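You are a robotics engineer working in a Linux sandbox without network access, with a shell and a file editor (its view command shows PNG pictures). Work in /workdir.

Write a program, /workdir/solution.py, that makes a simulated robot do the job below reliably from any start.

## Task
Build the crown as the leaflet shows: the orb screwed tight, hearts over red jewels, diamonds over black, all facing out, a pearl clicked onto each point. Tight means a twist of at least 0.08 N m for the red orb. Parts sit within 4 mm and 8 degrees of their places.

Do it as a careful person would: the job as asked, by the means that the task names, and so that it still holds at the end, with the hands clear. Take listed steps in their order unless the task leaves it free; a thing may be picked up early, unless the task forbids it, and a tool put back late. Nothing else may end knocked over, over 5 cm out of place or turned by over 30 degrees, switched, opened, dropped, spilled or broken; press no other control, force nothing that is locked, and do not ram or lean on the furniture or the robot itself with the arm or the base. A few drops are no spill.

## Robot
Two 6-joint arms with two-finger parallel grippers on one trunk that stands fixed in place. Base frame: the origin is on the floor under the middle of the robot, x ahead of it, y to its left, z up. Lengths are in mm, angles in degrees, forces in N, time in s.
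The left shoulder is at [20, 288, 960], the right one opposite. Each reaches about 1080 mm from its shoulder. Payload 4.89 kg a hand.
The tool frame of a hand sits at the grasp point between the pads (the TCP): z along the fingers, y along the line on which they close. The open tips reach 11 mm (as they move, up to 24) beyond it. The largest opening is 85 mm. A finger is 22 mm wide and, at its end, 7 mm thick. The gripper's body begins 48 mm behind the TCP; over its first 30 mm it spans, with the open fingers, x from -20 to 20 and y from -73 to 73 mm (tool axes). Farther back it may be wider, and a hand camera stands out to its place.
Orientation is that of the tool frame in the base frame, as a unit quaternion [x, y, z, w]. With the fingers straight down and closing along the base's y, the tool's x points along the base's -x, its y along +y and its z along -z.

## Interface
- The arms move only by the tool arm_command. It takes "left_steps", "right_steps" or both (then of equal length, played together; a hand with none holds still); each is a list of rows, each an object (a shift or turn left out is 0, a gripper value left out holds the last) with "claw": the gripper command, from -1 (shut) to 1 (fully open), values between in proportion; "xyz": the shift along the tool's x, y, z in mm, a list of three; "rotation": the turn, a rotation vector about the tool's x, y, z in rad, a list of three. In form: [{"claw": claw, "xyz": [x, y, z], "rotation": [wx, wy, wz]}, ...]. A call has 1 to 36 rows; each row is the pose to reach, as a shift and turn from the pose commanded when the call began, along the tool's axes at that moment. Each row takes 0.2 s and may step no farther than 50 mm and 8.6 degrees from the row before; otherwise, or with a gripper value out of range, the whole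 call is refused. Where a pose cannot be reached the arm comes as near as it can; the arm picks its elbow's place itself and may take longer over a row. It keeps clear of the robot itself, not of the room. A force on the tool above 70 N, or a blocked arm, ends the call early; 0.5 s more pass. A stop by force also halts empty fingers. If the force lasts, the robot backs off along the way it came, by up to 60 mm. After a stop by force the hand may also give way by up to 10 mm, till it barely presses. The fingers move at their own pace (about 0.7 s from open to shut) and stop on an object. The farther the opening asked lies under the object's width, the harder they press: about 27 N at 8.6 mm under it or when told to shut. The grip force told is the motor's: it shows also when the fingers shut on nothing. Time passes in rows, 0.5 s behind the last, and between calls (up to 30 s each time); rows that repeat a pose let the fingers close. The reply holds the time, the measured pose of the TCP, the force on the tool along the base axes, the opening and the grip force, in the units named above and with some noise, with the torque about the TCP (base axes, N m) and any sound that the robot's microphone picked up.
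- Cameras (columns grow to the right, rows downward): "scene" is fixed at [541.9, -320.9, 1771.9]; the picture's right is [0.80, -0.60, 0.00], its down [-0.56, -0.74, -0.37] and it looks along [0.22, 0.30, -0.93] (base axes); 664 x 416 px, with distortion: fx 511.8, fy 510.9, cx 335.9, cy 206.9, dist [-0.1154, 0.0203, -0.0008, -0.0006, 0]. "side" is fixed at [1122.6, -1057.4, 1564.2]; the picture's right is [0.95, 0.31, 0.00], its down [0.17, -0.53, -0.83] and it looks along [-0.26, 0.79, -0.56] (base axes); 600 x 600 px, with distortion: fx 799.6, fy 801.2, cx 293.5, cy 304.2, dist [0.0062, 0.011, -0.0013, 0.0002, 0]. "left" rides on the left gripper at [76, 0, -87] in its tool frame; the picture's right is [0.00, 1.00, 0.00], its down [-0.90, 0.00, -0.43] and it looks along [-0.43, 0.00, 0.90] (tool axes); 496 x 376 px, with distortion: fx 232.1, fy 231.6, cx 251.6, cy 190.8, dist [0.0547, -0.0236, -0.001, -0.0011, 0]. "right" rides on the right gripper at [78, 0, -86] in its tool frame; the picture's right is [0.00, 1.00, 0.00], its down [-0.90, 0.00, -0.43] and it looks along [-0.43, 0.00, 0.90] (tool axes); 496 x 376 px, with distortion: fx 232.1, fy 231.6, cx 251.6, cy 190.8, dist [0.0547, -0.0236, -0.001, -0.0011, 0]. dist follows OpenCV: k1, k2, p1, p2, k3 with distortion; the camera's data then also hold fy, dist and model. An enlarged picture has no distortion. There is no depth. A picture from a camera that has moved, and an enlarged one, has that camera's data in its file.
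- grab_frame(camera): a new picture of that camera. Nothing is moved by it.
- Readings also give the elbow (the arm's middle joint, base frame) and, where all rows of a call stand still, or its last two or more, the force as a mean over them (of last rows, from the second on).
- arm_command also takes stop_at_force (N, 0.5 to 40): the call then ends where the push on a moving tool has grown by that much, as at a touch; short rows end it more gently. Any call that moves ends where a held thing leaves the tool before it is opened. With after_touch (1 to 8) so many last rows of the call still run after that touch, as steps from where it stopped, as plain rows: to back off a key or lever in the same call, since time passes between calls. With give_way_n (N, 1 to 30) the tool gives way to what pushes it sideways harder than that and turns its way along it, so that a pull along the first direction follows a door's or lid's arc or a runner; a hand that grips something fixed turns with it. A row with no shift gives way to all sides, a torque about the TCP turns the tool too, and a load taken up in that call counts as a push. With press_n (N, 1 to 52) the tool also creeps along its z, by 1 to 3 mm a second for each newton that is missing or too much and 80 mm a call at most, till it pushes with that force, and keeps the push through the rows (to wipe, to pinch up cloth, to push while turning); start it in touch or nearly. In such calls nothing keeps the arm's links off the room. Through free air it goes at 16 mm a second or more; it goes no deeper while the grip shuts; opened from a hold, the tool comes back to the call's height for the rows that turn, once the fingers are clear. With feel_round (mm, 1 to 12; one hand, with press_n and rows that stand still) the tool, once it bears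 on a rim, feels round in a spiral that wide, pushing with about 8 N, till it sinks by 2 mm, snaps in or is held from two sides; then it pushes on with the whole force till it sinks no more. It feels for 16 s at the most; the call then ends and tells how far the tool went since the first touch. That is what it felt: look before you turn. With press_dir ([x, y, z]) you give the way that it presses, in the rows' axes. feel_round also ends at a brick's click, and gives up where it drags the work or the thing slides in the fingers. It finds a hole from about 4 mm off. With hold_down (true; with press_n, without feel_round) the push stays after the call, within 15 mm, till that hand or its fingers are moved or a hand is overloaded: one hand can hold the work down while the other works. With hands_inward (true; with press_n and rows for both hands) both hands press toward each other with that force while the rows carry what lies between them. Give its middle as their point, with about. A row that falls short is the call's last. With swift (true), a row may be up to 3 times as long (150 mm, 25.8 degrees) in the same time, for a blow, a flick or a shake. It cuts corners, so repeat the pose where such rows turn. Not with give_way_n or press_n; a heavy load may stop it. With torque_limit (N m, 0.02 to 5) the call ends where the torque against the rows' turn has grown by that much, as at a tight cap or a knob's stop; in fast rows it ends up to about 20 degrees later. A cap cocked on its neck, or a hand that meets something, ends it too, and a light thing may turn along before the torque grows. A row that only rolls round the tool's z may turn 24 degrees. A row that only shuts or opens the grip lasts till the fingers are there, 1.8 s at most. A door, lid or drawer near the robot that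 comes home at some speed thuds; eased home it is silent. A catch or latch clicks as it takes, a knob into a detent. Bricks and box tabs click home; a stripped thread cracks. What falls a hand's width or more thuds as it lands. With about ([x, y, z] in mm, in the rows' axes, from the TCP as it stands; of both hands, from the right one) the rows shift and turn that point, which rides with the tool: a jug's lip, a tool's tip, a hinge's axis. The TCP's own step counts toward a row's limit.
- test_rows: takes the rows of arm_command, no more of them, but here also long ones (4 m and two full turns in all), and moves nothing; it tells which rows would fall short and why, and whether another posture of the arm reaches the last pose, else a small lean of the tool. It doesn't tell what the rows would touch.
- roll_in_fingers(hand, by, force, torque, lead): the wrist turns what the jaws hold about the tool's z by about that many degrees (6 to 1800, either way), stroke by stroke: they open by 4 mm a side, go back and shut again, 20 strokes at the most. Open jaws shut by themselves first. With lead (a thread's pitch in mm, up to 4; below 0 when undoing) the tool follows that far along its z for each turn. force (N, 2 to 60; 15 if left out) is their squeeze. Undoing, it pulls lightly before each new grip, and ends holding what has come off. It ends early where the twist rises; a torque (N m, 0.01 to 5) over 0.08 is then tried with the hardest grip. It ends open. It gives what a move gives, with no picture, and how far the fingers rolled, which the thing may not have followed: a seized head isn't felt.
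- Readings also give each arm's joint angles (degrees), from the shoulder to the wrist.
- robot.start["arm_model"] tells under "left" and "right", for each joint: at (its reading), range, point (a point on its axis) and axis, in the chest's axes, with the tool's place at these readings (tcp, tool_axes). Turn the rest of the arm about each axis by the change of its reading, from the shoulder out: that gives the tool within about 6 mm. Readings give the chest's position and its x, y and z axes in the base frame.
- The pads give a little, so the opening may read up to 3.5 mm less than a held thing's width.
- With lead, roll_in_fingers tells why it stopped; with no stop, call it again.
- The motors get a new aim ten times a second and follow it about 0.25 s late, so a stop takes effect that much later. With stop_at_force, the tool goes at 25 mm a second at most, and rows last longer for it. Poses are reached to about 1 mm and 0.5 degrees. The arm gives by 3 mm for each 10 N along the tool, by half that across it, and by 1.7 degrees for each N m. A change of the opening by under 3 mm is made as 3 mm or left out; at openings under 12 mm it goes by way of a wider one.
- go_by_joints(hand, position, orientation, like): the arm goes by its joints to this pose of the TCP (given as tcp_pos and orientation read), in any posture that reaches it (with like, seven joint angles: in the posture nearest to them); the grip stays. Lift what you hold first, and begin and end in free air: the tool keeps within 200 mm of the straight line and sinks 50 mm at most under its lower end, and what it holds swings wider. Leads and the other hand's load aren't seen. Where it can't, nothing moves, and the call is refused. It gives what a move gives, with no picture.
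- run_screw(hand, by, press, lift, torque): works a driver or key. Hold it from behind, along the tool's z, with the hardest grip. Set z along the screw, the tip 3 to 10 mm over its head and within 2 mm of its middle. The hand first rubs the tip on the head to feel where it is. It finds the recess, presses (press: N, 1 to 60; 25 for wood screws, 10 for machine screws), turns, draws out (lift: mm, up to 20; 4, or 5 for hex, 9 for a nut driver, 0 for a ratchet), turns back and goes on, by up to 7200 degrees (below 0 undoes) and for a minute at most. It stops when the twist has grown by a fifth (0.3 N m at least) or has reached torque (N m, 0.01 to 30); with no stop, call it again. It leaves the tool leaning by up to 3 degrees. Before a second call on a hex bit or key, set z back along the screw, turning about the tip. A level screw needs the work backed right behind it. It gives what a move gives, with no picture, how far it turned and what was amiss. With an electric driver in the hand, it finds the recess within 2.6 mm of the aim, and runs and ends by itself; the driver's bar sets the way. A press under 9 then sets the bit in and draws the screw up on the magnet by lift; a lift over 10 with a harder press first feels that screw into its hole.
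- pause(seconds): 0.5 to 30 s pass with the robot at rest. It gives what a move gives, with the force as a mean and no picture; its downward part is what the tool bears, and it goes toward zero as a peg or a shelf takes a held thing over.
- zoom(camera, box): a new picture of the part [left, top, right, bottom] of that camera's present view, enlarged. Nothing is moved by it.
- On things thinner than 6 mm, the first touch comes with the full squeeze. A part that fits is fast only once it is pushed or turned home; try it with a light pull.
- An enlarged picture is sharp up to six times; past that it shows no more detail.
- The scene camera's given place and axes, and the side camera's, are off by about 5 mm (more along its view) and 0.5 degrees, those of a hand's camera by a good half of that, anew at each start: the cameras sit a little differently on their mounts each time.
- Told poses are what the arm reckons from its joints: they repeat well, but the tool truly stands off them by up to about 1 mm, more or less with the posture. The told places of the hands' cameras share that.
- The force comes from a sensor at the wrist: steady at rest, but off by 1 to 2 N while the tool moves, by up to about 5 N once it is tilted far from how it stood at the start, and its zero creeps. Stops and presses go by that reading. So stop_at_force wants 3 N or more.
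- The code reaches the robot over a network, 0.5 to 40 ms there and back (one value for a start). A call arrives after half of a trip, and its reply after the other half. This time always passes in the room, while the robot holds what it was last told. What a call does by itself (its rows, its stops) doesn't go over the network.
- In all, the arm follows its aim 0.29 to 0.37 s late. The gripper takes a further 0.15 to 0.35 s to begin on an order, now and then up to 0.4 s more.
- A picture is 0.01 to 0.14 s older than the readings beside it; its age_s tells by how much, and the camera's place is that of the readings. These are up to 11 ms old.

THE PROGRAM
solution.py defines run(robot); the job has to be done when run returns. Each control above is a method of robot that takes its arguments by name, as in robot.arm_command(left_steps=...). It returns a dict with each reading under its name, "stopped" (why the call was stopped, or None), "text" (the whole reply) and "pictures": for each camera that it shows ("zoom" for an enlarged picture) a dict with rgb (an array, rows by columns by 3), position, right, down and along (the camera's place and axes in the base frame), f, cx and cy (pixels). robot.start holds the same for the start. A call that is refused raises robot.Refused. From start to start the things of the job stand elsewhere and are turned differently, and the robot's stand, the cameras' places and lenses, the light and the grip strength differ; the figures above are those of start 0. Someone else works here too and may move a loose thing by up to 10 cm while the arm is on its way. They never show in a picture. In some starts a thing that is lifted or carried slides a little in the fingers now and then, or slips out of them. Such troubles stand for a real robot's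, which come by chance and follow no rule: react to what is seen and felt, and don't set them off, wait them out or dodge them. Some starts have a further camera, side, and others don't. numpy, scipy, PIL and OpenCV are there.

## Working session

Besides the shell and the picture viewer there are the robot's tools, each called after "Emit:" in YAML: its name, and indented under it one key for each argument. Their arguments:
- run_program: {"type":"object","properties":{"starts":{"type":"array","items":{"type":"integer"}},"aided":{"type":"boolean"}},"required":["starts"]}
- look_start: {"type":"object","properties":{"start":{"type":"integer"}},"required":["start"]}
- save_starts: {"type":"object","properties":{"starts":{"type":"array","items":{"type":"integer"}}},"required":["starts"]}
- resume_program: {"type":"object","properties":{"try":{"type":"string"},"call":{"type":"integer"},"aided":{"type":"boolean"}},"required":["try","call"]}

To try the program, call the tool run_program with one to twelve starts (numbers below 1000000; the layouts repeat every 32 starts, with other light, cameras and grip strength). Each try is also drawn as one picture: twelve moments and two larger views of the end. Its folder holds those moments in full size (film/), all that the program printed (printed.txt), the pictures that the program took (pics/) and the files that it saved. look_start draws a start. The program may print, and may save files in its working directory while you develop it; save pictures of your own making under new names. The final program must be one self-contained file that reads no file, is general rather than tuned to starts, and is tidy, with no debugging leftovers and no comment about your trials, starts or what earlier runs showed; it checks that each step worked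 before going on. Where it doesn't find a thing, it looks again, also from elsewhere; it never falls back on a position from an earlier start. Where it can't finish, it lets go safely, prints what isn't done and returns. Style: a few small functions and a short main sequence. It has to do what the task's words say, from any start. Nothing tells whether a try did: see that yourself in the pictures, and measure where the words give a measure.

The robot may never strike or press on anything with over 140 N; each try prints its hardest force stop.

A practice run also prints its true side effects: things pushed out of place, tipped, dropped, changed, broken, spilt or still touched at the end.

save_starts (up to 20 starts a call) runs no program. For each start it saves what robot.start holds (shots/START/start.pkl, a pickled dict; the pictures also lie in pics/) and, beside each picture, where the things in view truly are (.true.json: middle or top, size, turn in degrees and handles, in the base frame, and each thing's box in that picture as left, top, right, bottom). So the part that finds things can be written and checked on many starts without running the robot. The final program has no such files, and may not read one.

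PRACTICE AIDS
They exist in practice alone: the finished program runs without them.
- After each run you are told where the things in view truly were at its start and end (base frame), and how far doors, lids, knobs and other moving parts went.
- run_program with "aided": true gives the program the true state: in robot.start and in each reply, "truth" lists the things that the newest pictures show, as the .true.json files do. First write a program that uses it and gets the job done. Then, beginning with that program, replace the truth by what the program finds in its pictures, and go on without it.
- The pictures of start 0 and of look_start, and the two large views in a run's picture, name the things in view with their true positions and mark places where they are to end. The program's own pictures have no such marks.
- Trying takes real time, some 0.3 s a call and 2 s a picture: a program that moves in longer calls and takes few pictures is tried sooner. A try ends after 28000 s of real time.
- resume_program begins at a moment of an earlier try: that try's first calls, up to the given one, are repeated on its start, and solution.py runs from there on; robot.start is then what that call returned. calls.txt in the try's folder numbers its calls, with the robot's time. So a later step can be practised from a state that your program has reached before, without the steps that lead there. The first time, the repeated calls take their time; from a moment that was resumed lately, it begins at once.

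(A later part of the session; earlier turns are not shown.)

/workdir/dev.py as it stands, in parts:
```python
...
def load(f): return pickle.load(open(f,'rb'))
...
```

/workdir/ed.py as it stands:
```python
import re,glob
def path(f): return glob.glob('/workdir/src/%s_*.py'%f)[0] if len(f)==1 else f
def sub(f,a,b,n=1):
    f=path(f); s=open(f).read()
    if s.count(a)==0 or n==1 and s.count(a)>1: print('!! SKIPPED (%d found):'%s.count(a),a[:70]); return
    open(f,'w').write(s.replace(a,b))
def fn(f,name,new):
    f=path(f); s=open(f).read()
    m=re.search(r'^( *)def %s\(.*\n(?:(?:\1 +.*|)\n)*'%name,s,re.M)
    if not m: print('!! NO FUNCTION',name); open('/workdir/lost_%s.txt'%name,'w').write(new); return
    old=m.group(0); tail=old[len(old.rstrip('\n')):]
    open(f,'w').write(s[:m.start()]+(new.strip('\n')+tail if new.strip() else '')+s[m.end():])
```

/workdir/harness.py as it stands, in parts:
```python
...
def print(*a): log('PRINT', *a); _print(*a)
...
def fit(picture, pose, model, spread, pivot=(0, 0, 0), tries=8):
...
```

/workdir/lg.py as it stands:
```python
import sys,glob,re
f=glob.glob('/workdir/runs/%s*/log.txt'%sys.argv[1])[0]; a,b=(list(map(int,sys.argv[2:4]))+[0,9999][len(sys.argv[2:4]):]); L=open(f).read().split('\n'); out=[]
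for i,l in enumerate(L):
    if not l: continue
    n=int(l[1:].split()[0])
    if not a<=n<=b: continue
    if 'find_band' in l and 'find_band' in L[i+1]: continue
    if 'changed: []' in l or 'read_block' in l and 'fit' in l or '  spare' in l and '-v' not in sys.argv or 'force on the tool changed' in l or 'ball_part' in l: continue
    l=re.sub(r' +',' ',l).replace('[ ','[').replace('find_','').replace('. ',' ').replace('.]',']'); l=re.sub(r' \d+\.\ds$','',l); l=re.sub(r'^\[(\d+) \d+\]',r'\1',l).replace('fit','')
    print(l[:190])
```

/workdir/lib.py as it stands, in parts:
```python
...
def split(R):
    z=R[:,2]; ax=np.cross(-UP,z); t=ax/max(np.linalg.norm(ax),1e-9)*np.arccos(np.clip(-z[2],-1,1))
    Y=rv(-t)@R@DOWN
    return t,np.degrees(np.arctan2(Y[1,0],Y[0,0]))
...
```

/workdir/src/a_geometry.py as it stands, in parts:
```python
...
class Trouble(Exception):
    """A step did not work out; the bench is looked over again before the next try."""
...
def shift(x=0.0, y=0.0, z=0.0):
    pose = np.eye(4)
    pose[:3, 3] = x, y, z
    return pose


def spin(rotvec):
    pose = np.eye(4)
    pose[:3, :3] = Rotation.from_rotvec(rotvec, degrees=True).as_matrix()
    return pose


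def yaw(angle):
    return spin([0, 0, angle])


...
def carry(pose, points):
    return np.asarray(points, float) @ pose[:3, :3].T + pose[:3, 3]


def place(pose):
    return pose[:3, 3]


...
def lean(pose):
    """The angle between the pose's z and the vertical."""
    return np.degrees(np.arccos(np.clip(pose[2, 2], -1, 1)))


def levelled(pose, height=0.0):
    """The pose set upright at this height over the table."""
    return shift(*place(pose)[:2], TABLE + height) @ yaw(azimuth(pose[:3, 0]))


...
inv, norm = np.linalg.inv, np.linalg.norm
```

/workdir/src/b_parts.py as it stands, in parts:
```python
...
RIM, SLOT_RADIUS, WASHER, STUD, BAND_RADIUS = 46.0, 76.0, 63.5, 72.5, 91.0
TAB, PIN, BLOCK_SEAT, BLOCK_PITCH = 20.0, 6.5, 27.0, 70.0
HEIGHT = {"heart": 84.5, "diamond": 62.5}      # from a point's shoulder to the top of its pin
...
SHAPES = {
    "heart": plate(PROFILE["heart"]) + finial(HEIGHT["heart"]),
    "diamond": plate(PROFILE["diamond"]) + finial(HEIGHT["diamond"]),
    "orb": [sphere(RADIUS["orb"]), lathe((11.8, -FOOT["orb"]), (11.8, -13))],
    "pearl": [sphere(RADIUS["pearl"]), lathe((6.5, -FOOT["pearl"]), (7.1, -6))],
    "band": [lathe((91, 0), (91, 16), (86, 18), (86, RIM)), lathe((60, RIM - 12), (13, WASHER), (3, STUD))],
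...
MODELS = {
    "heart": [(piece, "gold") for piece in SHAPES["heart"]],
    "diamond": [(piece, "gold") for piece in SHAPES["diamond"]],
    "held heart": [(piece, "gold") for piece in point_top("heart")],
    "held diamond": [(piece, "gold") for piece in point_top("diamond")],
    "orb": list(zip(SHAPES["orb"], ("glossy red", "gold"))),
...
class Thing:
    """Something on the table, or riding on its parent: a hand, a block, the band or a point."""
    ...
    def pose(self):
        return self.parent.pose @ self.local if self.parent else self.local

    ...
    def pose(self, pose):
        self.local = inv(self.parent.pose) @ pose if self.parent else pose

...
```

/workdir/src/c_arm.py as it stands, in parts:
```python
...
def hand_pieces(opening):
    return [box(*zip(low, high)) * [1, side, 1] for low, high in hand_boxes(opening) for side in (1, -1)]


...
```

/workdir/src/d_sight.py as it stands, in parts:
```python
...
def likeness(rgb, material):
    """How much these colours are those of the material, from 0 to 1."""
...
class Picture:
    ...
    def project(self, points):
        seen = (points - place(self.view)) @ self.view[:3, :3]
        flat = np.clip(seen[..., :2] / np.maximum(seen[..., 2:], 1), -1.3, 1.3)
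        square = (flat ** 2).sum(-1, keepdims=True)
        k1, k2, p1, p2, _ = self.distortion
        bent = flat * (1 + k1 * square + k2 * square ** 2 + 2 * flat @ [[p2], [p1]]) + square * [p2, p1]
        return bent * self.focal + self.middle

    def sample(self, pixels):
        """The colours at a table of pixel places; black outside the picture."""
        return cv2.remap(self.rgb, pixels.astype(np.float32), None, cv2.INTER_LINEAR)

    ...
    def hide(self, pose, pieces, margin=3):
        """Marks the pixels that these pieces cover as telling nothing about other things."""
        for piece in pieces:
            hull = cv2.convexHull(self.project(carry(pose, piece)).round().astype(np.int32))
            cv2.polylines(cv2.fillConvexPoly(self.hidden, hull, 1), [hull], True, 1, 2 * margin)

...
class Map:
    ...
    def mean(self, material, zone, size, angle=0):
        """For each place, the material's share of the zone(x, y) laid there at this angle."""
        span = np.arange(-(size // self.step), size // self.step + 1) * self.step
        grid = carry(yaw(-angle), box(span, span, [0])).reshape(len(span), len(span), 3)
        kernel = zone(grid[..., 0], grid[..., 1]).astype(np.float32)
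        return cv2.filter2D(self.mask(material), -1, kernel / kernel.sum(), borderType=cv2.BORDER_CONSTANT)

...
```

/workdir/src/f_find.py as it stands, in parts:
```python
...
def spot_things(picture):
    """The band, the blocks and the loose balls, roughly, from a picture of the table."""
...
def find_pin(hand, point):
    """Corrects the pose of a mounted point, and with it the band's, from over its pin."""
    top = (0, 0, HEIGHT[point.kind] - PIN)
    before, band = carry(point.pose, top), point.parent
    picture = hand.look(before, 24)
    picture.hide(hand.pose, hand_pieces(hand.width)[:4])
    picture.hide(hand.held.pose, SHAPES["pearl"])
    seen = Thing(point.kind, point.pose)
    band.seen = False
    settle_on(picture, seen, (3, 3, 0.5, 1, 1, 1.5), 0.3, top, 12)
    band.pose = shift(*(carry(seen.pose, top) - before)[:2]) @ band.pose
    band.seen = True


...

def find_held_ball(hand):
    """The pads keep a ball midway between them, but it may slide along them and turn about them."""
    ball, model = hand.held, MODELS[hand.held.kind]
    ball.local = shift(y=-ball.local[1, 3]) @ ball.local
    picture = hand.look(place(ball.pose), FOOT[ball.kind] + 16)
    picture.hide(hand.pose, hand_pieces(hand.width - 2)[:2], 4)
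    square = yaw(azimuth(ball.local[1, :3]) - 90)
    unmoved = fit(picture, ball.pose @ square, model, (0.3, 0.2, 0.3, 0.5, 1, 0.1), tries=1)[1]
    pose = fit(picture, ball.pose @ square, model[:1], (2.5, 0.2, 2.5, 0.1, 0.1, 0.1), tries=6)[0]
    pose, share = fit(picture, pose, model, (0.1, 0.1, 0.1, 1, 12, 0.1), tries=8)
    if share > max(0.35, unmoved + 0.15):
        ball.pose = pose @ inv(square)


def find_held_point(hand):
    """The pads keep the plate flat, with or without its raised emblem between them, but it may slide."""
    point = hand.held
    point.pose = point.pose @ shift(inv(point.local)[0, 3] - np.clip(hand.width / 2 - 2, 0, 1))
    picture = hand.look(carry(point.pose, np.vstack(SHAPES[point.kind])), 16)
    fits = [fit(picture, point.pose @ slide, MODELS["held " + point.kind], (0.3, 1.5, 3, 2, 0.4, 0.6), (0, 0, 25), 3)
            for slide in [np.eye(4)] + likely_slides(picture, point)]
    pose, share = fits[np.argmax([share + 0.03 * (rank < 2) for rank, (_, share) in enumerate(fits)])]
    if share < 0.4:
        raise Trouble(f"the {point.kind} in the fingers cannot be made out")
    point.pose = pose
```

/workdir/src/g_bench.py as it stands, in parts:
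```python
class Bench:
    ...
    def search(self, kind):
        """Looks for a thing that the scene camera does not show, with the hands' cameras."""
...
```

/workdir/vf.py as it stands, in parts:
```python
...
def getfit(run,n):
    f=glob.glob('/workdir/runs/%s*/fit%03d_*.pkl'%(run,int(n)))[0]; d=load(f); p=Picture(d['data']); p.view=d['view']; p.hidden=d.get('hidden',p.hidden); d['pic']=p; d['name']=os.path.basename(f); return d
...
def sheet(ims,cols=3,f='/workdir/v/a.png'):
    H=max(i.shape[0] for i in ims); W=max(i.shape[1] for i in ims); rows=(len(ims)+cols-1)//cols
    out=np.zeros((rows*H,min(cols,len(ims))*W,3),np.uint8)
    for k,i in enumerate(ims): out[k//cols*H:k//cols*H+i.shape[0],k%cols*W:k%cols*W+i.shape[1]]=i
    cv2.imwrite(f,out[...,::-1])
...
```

```bash
cd /workdir; export OMP_NUM_THREADS=1; cat > t_pin.py <<'E'
from vf import *
import re
R=[]
for run in sorted(glob.glob('runs/021*')+glob.glob('runs/020*')):
    for f in sorted(glob.glob(run+'/fit*find_pin*.pkl')):
        n=int(re.search(r'fit(\d+)',f)[1]); d=getfit(run[5:],n); b=getfit(run[5:],n-1); k=d['kind']
        if d['share']<.3 or 'held_ball' not in b['name']: continue
        T=[t for t in d['truth'] if k in t['name']]; mid=dict(heart=32.25,diamond=21.25)[k]; top=np.array([0,0,HEIGHT[k]-PIN])
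        t=min(T,key=lambda t:norm(t['centre']-carry(d['out'],[0,0,mid])))
        true=np.array([*t['centre'][:2],786+top[2]])
        eye=place(d['view']); s=carry(d['out'],top); ray=(s-eye)/norm(s-eye); h=ray*[1,1,0]/norm(ray[:2])
        B=[t for t in b['truth'] if t['name']=='pearl']; c=carry(b['out'],[0,0,-1]); eb=c-min(B,key=lambda t:norm(t['centre']-c))['centre']
        flat=eye+ray*(true[2]-eye[2])/ray[2]
        R.append([np.degrees(np.arccos(-ray[2])),(s-true)@h,(s-true)[2],carry(d['pose'],top)[2]-true[2],(flat-true)@h,eb@h,eb[2],np.cross(h,s-true)[2],np.cross(h,eb)[2]])
R=np.array(R)
for lo,hi in((0,55),(55,90)):
    r=R[(R[:,0]>lo)&(R[:,0]<hi)]; print(len(r),'ang, along, z, priorz, along(nominal z), ball along, ball z, side, ball side'); print(r.mean(0)); print(r.std(0))
    print('rel along now',np.mean(r[:,1]-r[:,5]),np.std(r[:,1]-r[:,5]),'nominal',np.mean(r[:,4]-r[:,5]),np.std(r[:,4]-r[:,5]),'side',np.mean(r[:,7]-r[:,8]),np.std(r[:,7]-r[:,8]))
E
python3 t_pin.py
```

```text
105 ang, along, z, priorz, along(nominal z), ball along, ball z, side, ball side
[43.33 -0.65  0.69  0.51  0.    0.15 -0.05  0.17  0.11]
[4.28 0.86 0.61 0.68 0.73 0.71 0.67 0.56 0.61]
rel along now -0.7996024456979258 0.9498576619127922 nominal -0.14303501665199295 0.7893929666202361 side 0.05992670175879599 0.41067788579097514
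6 ang, along, z, priorz, along(nominal z), ball along, ball z, side, ball side
[61.95 -0.64  0.38  0.23  0.26  4.34  0.04  0.57  0.66]
[9.38 1.09 0.8  0.86 0.73 4.34 0.84 0.78 0.97]
rel along now -4.979158517520905 5.026771233459692 nominal -4.0791127858192615 4.372883668255758 side -0.08601279891270197 0.27462517002292824
```

```bash
cd /workdir; export OMP_NUM_THREADS=1; cat > t_wing.py <<'E'
from vf import *
import re
def wing_ends(picture, pose, kind):
    pixels = picture.project(carry(pose, np.vstack(SHAPES[kind]) * [0, 1, 1]))
    ends, steps = pixels[[pixels[:, 1].argmin(), pixels[:, 1].argmax()]], np.linspace(-2, 2, 21)
    strips = ends[:, None] + 0.025 * steps[:, None] * (ends[::-1] - ends)[:, None]
    return (likeness(picture.sample(strips), "gold") @ (steps * np.exp(-steps ** 2 / 2))).sum() / 8.7
def swing(picture,pose,kind):
    collar=shift(z=HEIGHT[kind]-PIN); turns=np.arange(-12,12.1,.2)
    P=[pose@collar@spin([t,0,0])@inv(collar) for t in turns]; s=np.array([wing_ends(picture,p,kind) for p in P])
    i=(s-0.004*abs(turns)).argmax(); return P[i],s[i],turns[i]
R=[]
for run in sorted(glob.glob('runs/021*')):
    for f in sorted(glob.glob(run+'/fit*find_held_point*.pkl')):
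        n=int(re.search(r'fit(\d+)',f)[1]); d=getfit(run[5:],n); k=d['kind'].split()[1]
        new,s,turn=swing(d['pic'],d['out'],k); tab=[0,0,-20]
        T=[t for t in d['truth'] if k in t['name']]; mid=dict(heart=32.25,diamond=21.25)[k]; t=min(T,key=lambda t:norm(t['centre']-carry(d['out'],[0,0,mid])))
        e=lambda P:carry(inv(d['pose'])@P,tab)[1]; et=lambda P:(carry(P,[0,0,mid])-t['centre'])@P[:3,1]
        tilt=180-lean(d['hand']); R.append([tilt,e(d['out']),e(new),s,turn,et(d['pose']),et(d['out']),et(new),t['tilt']])
        if abs(turn)>1.2 or abs(e(new))>1.5 or s<.4: print(run[9:],n,k,np.round(R[-1],1),'lean %.1f'%lean(new))
R=np.array(R); ok=R[:,-1]<1
print(len(R),'tilt, tab old, tab new, score, turn, true err prior/old/new'); print(R[ok].mean(0)); print(R[ok].std(0))
E
python3 t_wing.py
```

```text
start106 16 heart [30.  -3.2 -3.2  1.  -0.   1.1 -0.7 -0.7  2. ] lean 1.6
start115 41 diamond [20.  -1.5 -1.5  1.  -0.  -0.2 -0.2 -0.2  2. ] lean 2.0
start117 27 heart [39.7  1.9  1.9  0.9 -0.  -1.3 -0.2 -0.2  1. ] lean 0.8
start122 20 heart [40.1 -6.  -5.7  0.9  0.2  2.1 -0.5 -0.3  4. ] lean 3.7
start125 27 heart [40.   1.7  2.1  0.7  0.2 -1.9 -0.9 -0.7  1. ] lean 1.1
start126 21 heart [50.2 -4.3  0.9  0.9  3.  -0.1 -2.3  0.1  1. ] lean 0.9
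start126 23 heart [47.8  0.3  6.1  0.9  3.4 -2.6 -3.2 -0.5  4. ] lean 4.4
start126 25 heart [48.6 -5.   7.   1.   7.  -2.7 -6.  -0.4  5. ] lean 5.4
start126 27 heart [47.   0.2 12.5  1.   7.2 -5.8 -6.1 -0.5  7. ] lean 7.6
start126 29 heart [47.   0.4 13.   1.   7.4 -6.1 -6.5 -0.8  8. ] lean 8.7
start126 31 heart [48.1  0.1 13.   1.   7.6 -6.5 -6.7 -0.8  7. ] lean 8.2
start126 33 heart [48.5  0.7 13.3  1.   7.4 -6.5 -6.6 -0.9  8. ] lean 8.3
start126 35 heart [49.4  1.3 12.9  1.   6.8 -6.9 -6.5 -1.2  7. ] lean 7.7
start126 37 heart [50.3 13.3 12.3  1.  -0.6 -5.6 -0.1 -0.6  7. ] lean 7.7
77 tilt, tab old, tab new, score, turn, true err prior/old/new
[24.19 -0.12 -0.11  0.96  0.01  0.08  0.    0.01  0.  ]
[7.55 0.43 0.39 0.07 0.16 0.6  0.56 0.54 0.  ]
```

```bash
cd /workdir; export OMP_NUM_THREADS=1; cat > e4.py <<'E'
from ed import *
sub('f','''def find_held_ball(hand):''','''def wing_ends(picture, pose, kind):
    """How well the gold along a held point's edge ends where this pose says that it does."""
    pixels = picture.project(carry(pose, np.vstack(SHAPES[kind]) * [0, 1, 1]))
    ends, steps = pixels[[pixels[:, 1].argmin(), pixels[:, 1].argmax()]], np.linspace(-2, 2, 21)
    strips = ends[:, None] + 0.025 * steps[:, None] * (ends[::-1] - ends)[:, None]
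    return (likeness(picture.sample(strips), "gold") * steps * np.exp(-steps ** 2 / 2)).mean()


def find_held_ball(hand):''')
sub('f','''        raise Trouble(f"the {point.kind} in the fingers cannot be made out")
    point.pose = pose
''','''        raise Trouble(f"the {point.kind} in the fingers cannot be made out")
    collar = shift(z=HEIGHT[point.kind] - PIN)
    swings = {turn: pose @ collar @ spin([turn, 0, 0]) @ inv(collar) for turn in np.arange(-12, 12.1, 0.2)}
    point.pose = swings[max(swings, key=lambda turn: wing_ends(picture, swings[turn], point.kind) - abs(turn) / 1200)]
''')
sub('f','''    seen = Thing(point.kind, point.pose)
''','''    seen = Thing(point.kind, levelled(point.pose, RIM))
''')
sub('f','(3, 3, 0.5, 1, 1, 1.5), 0.3, top, 12)','(3, 3, 0.3, 1, 1, 1.5), 0.3, top, 12)')
E
python3 e4.py; cat > v_st.py <<'E'
from vf import *
ims=[]
for run,a,b,c in (('020_start38',364,371,(740,-220,747)),('021_start106',295,308,(820,-187,755)),('021_start122',363,396,(959,44,767)),('019_start37',0,0,(0,0,0))):
    fs=sorted(glob.glob('runs/%s/scene*.pkl'%run)); ns=[int(f[-7:-4]) for f in fs]
    if not a:
        for i,f in enumerate(fs):
            T=[t for t in load(f)[1] if 'point' in t['name'] and 15<t['tilt'] and t['centre'][2]<850]
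            if T: a,b,c=ns[i-1],ns[i],T[0]['centre']; print(T[0]); break
        else: continue
    P=[Picture(load(fs[np.argmin(abs(np.array(ns)-k))])[0]) for k in(a,b)]; u,v=P[1].project(np.array(c,float)).astype(int)
    crop=lambda im:cv2.resize(np.clip(im[max(0,v-40):v+40,u-50:u+50],0,255).astype(np.uint8),None,fx=3.2,fy=3.2,interpolation=cv2.INTER_CUBIC)
    ims.append([crop(P[1].rgb*1.3),crop(np.repeat(norm(P[1].rgb-P[0].rgb,axis=-1)[...,None]*4,3,-1))])
sheet([i[0] for i in ims]+[i[1] for i in ims],len(ims))
E
python3 v_st.py
```

```text
(no output)
```

View /workdir/v/a.png

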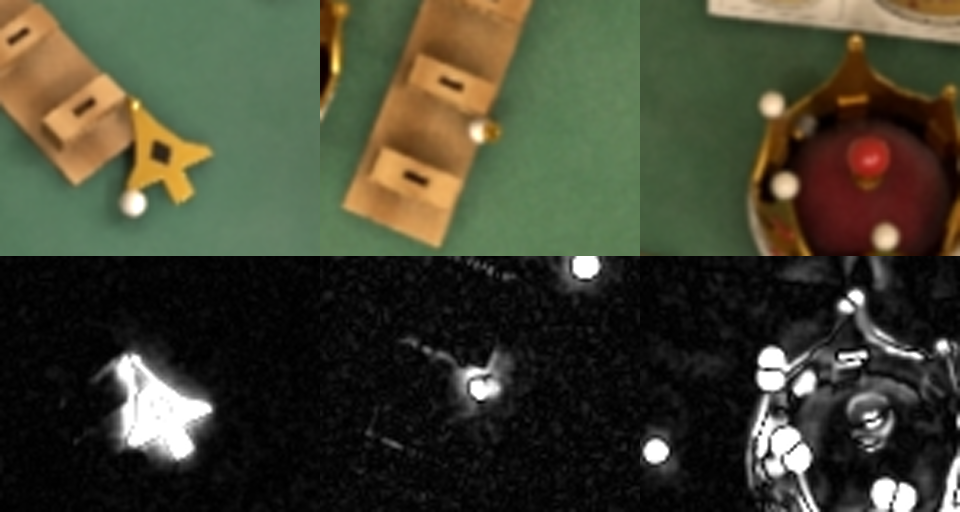

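```bash
cd /workdir; export OMP_NUM_THREADS=1; cat > t_sz.py <<'E'
from vf import *
import re
R={'orb':[],'pearl':[]}
for run in sorted(glob.glob('runs/021*')):
    for f in sorted(glob.glob(run+'/fit*find_ball*.pkl')):
        n=int(re.search(r'fit(\d+)',f)[1]); d=getfit(run[5:],n); k=d['kind']; p=d['pic']; p.hide(d['hand'],hand_pieces(d['width'])[:4],0)
        c=place(d['out']); ray=c-place(p.view); ray/=norm(ray); r=[]
        for s in(0,-8):
            P,q=fit(p,shift(*(c+s*ray)),MODELS[k][:1],(3,3,6,1,1,1),tries=3); r+=[place(P)[2]-c[2],q]
        R[k].append(r)
for k,r in R.items():
    r=np.array(r); print(k,len(r),r.mean(0),r.std(0),np.percentile(r[:,0],[0,5,95,100]),np.percentile(r[:,2],[0,5,95,100]))
E
python3 t_sz.py
```

```text
orb 38 [0.17 0.81 0.23 0.81] [0.21 0.11 0.2  0.11] [-0.26 -0.21  0.51  0.67] [-0.23 -0.1   0.57  0.67]
pearl 81 [-0.26  0.87  0.05  0.87] [0.22 0.12 0.72 0.12] [-0.58 -0.52  0.12  0.82] [-0.33 -0.32  0.48  6.09]
```

```bash
cd /workdir; export OMP_NUM_THREADS=1; cat > t_se.py <<'E'
from vf import *
for run in sorted(glob.glob('runs/021*')+glob.glob('runs/020*')):
    d,T=load(sorted(glob.glob(run+'/scene*.pkl'))[0]); p=Picture(d); F=spot_things(p); E={}
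    for t in F:
        n=dict(band='crown band',pearl='pearl',orb='red orb',block='slotted block')[t.kind]; c=[np.array(u['centre']) for u in T if u['name']==n]
        if c: e=min((place(t.pose)-x for x in c),key=lambda e:norm(e[:2]))[:2]; E.setdefault(t.kind,[]).append(e)
    P=np.array(E['pearl']); print(run[9:],'band',E['band'][0],'pearls',P.mean(0).round(),P.std(0).round(),'blocks',np.array(E['block']).round().tolist(),place(p.view).round())
E
python3 t_se.py; python3 lg.py 021_start109 0 20 | cut -c1-150 | head -8
```

```text
0 == survey; left: o s h h h d d d p p p p p p
4 001_calibrate_pads q 0.88 d [-5 -3 2.4] [0.1 -0.1 0.1]
5 002_calibrate_pads q 0.89 d [2 0.4 0.7] [-0.1 0 0.2]
8 004_band_band q 0.70 d [0 -0 -0] [-0 -0 0.6] err [0.8 -1.4 1.7] dyaw 59.7 lean 0.3/0
10 005_inspect_block_block q 0.57 d [-1.5 11.7 -0.1] [0 0 -1] err [2.3 -2.6 0.4] dyaw -0.0 lean 0.0/0
10 read_block 
10 -> [('heart', -165), ('diamond', -165), ('heart', -165)]
14 006_inspect_block_block q 0.55 d [-4.6 1.9 -0.1] [0 0 1.7] err [0 -1.9 0.4] dyaw -0.3 lean 0.0/0Traceback (most recent call last):
  File "/workdir/t_se.py", line 7, in <module>
    P=np.array(E['pearl']); print(run[9:],'band',E['band'][0],'pearls',P.mean(0).round(),P.std(0).round(),'blocks',np.array(E['block']).round().tolist(),place(p.view).round())
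                                                                                                                            ~^^^^^^^^^
KeyError: 'block'
```

```bash
cd /workdir; export OMP_NUM_THREADS=1; sed -i "s/E\['block'\]/E.get('block',[])/" t_se.py; python3 t_se.py | tr -s ' ' | sed 's/\.0//g; s/\. / /g'
```

```text
start38 band [-12 14.] pearls [-5 11.] [0 1.] blocks [] [ 524 236 1785.]
start46 band [2 2.] pearls [9 5.] [1 1.] blocks [] [ 581 -243 1758.]
start47 band [-4 3.] pearls [-1 2.] [1 0.] blocks [] [ 734 -49 1809.]
start52 band [ 4 18.] pearls [ 5 15.] [2 2.] blocks [] [ 677 -22 1827.]
start54 band [-1 1.] pearls [3 4.] [1 1.] blocks [] [ 550 -108 1812.]
start55 band [-3 7.] pearls [ 2 12.] [2 3.] blocks [] [ 469 -143 1801.]
start57 band [-5 4.] pearls [-1 2.] [1 1.] blocks [] [ 602 4 1801.]
start60 band [ 9 -5.] pearls [13 -8.] [1 2.] blocks [] [ 561 35 1739.]
start64 band [ 0 -1.] pearls [3 1.] [1 1.] blocks [] [ 644 -175 1811.]
start66 band [-3 3.] pearls [1 6.] [1 2.] blocks [] [ 573 -203 1737.]
start73 band [-3 5.] pearls [4 3.] [1 1.] blocks [] [ 501 234 1725.]
start82 band [2 0.] pearls [ 6 -5.] [2 2.] blocks [] [ 493 162 1777.]
start104 band [3 2.] pearls [ 1 -3.] [1 2.] blocks [] [ 593 392 1759.]
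start106 band [-5 3.] pearls [-1 4.] [3 4.] blocks [] [ 618 17 1746.]
start108 band [ 5 -5.] pearls [6 1.] [1 1.] blocks [] [ 520 -158 1744.]
start109 band [-15 19.] pearls [-6 -2.] [1 1.] blocks [] [ 465 733 1422.]
start112 band [18 11.] pearls [21 3.] [5 3.] blocks [] [ 533 168 1800.]
start113 band [ 3 11.] pearls [8 7.] [0 1.] blocks [] [ 635 131 1766.]
start115 band [-6 4.] pearls [-2 -1.] [1 1.] blocks [] [ 592 134 1780.]
start117 band [14 10.] pearls [10 7.] [2 2.] blocks [] [ 621 291 1796.]
start122 band [-5 0.] pearls [ 2 -3.] [6 2.] blocks [] [ 398 -8 1828.]
start123 band [-17 -5.] pearls [-14 -4.] [1 2.] blocks [] [ 625 -92 1820.]
start125 band [14 -2.] pearls [13 -2.] [1 1.] blocks [] [ 893 -81 1852.]
start126 band [ 2 12.] pearls [ 6 12.] [1 2.] blocks [] [ 548 45 1829.]
```

```bash
cd /workdir; export OMP_NUM_THREADS=1; cat > t_se.py <<'E'
from vf import *
for run in sorted(glob.glob('runs/021*')+glob.glob('runs/020*')):
    d,T=load(sorted(glob.glob(run+'/scene*.pkl'))[0]); p=Picture(d); F=spot_things(p); E=[]
    for t in F:
        if t.kind=='pearl': E.append(min((place(t.pose)-u['centre'] for u in T if u['name']=='pearl'),key=lambda e:norm(e[:2]))[:2])
    b=[u for u in T if u['name']=='crown band'][0]; B=shift(*b['centre'][:2],740)@yaw(b['yaw']+30)
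    P,q=fit(p,shift(*place(F[0].pose))@yaw(b['yaw']+30),MODELS['band'],(8,8,0.1,0.1,0.1,0.1),tries=12)
    print(run[9:],((place(F[0].pose)-place(B))[:2]-np.median(E,0)).round(),((place(P)-place(B))[:2]-np.median(E,0)).round(),'%.2f'%q,end=' | ')
E
python3 t_se.py | tr -s ' ' | sed 's/\. / /g; s/\.\]/]/g; s/start//g'
```

```text
38 [-7 3] [-1 -1] 0.36 | 46 [-7 -4] [-2 -1] 0.39 | 47 [-2 1] [ 0 -0] 0.50 | 52 [-2 3] [-1 -1] 0.44 | 54 [-4 -3] [-2 -0] 0.42 | 55 [-4 -5] [ 3 -3] 0.32 | 57 [-4 2] [-1 1] 0.47 | 60 [-4 3] [-0 -0] 0.41 | 64 [-3 -2] [-1 -1] 0.50 | 66 [-4 -2] [-1 -1] 0.48 | 73 [-6 2] [ 1 -0] 0.41 | 82 [-4 4] [-2 1] 0.42 | 104 [2 5] [3 1] 0.44 | 106 [-4 -2] [-1 -2] 0.49 | 108 [-1 -6] [-0 0] 0.39 | 109 [-9 21] [-2 5] 0.37 | 112 [-2 8] [-0 3] 0.38 | 113 [-4 4] [-1 -0] 0.41 | 115 [-4 5] [-1 1] 0.45 | 117 [4 3] [ 2 -0] 0.43 | 122 [-6 3] [2 3] 0.39 | 123 [-2 -2] [-1 -1] 0.50 | 125 [1 0] [-0 0] 0.33 | 126 [-4 0] [ 1 -2] 0.40 | 
```

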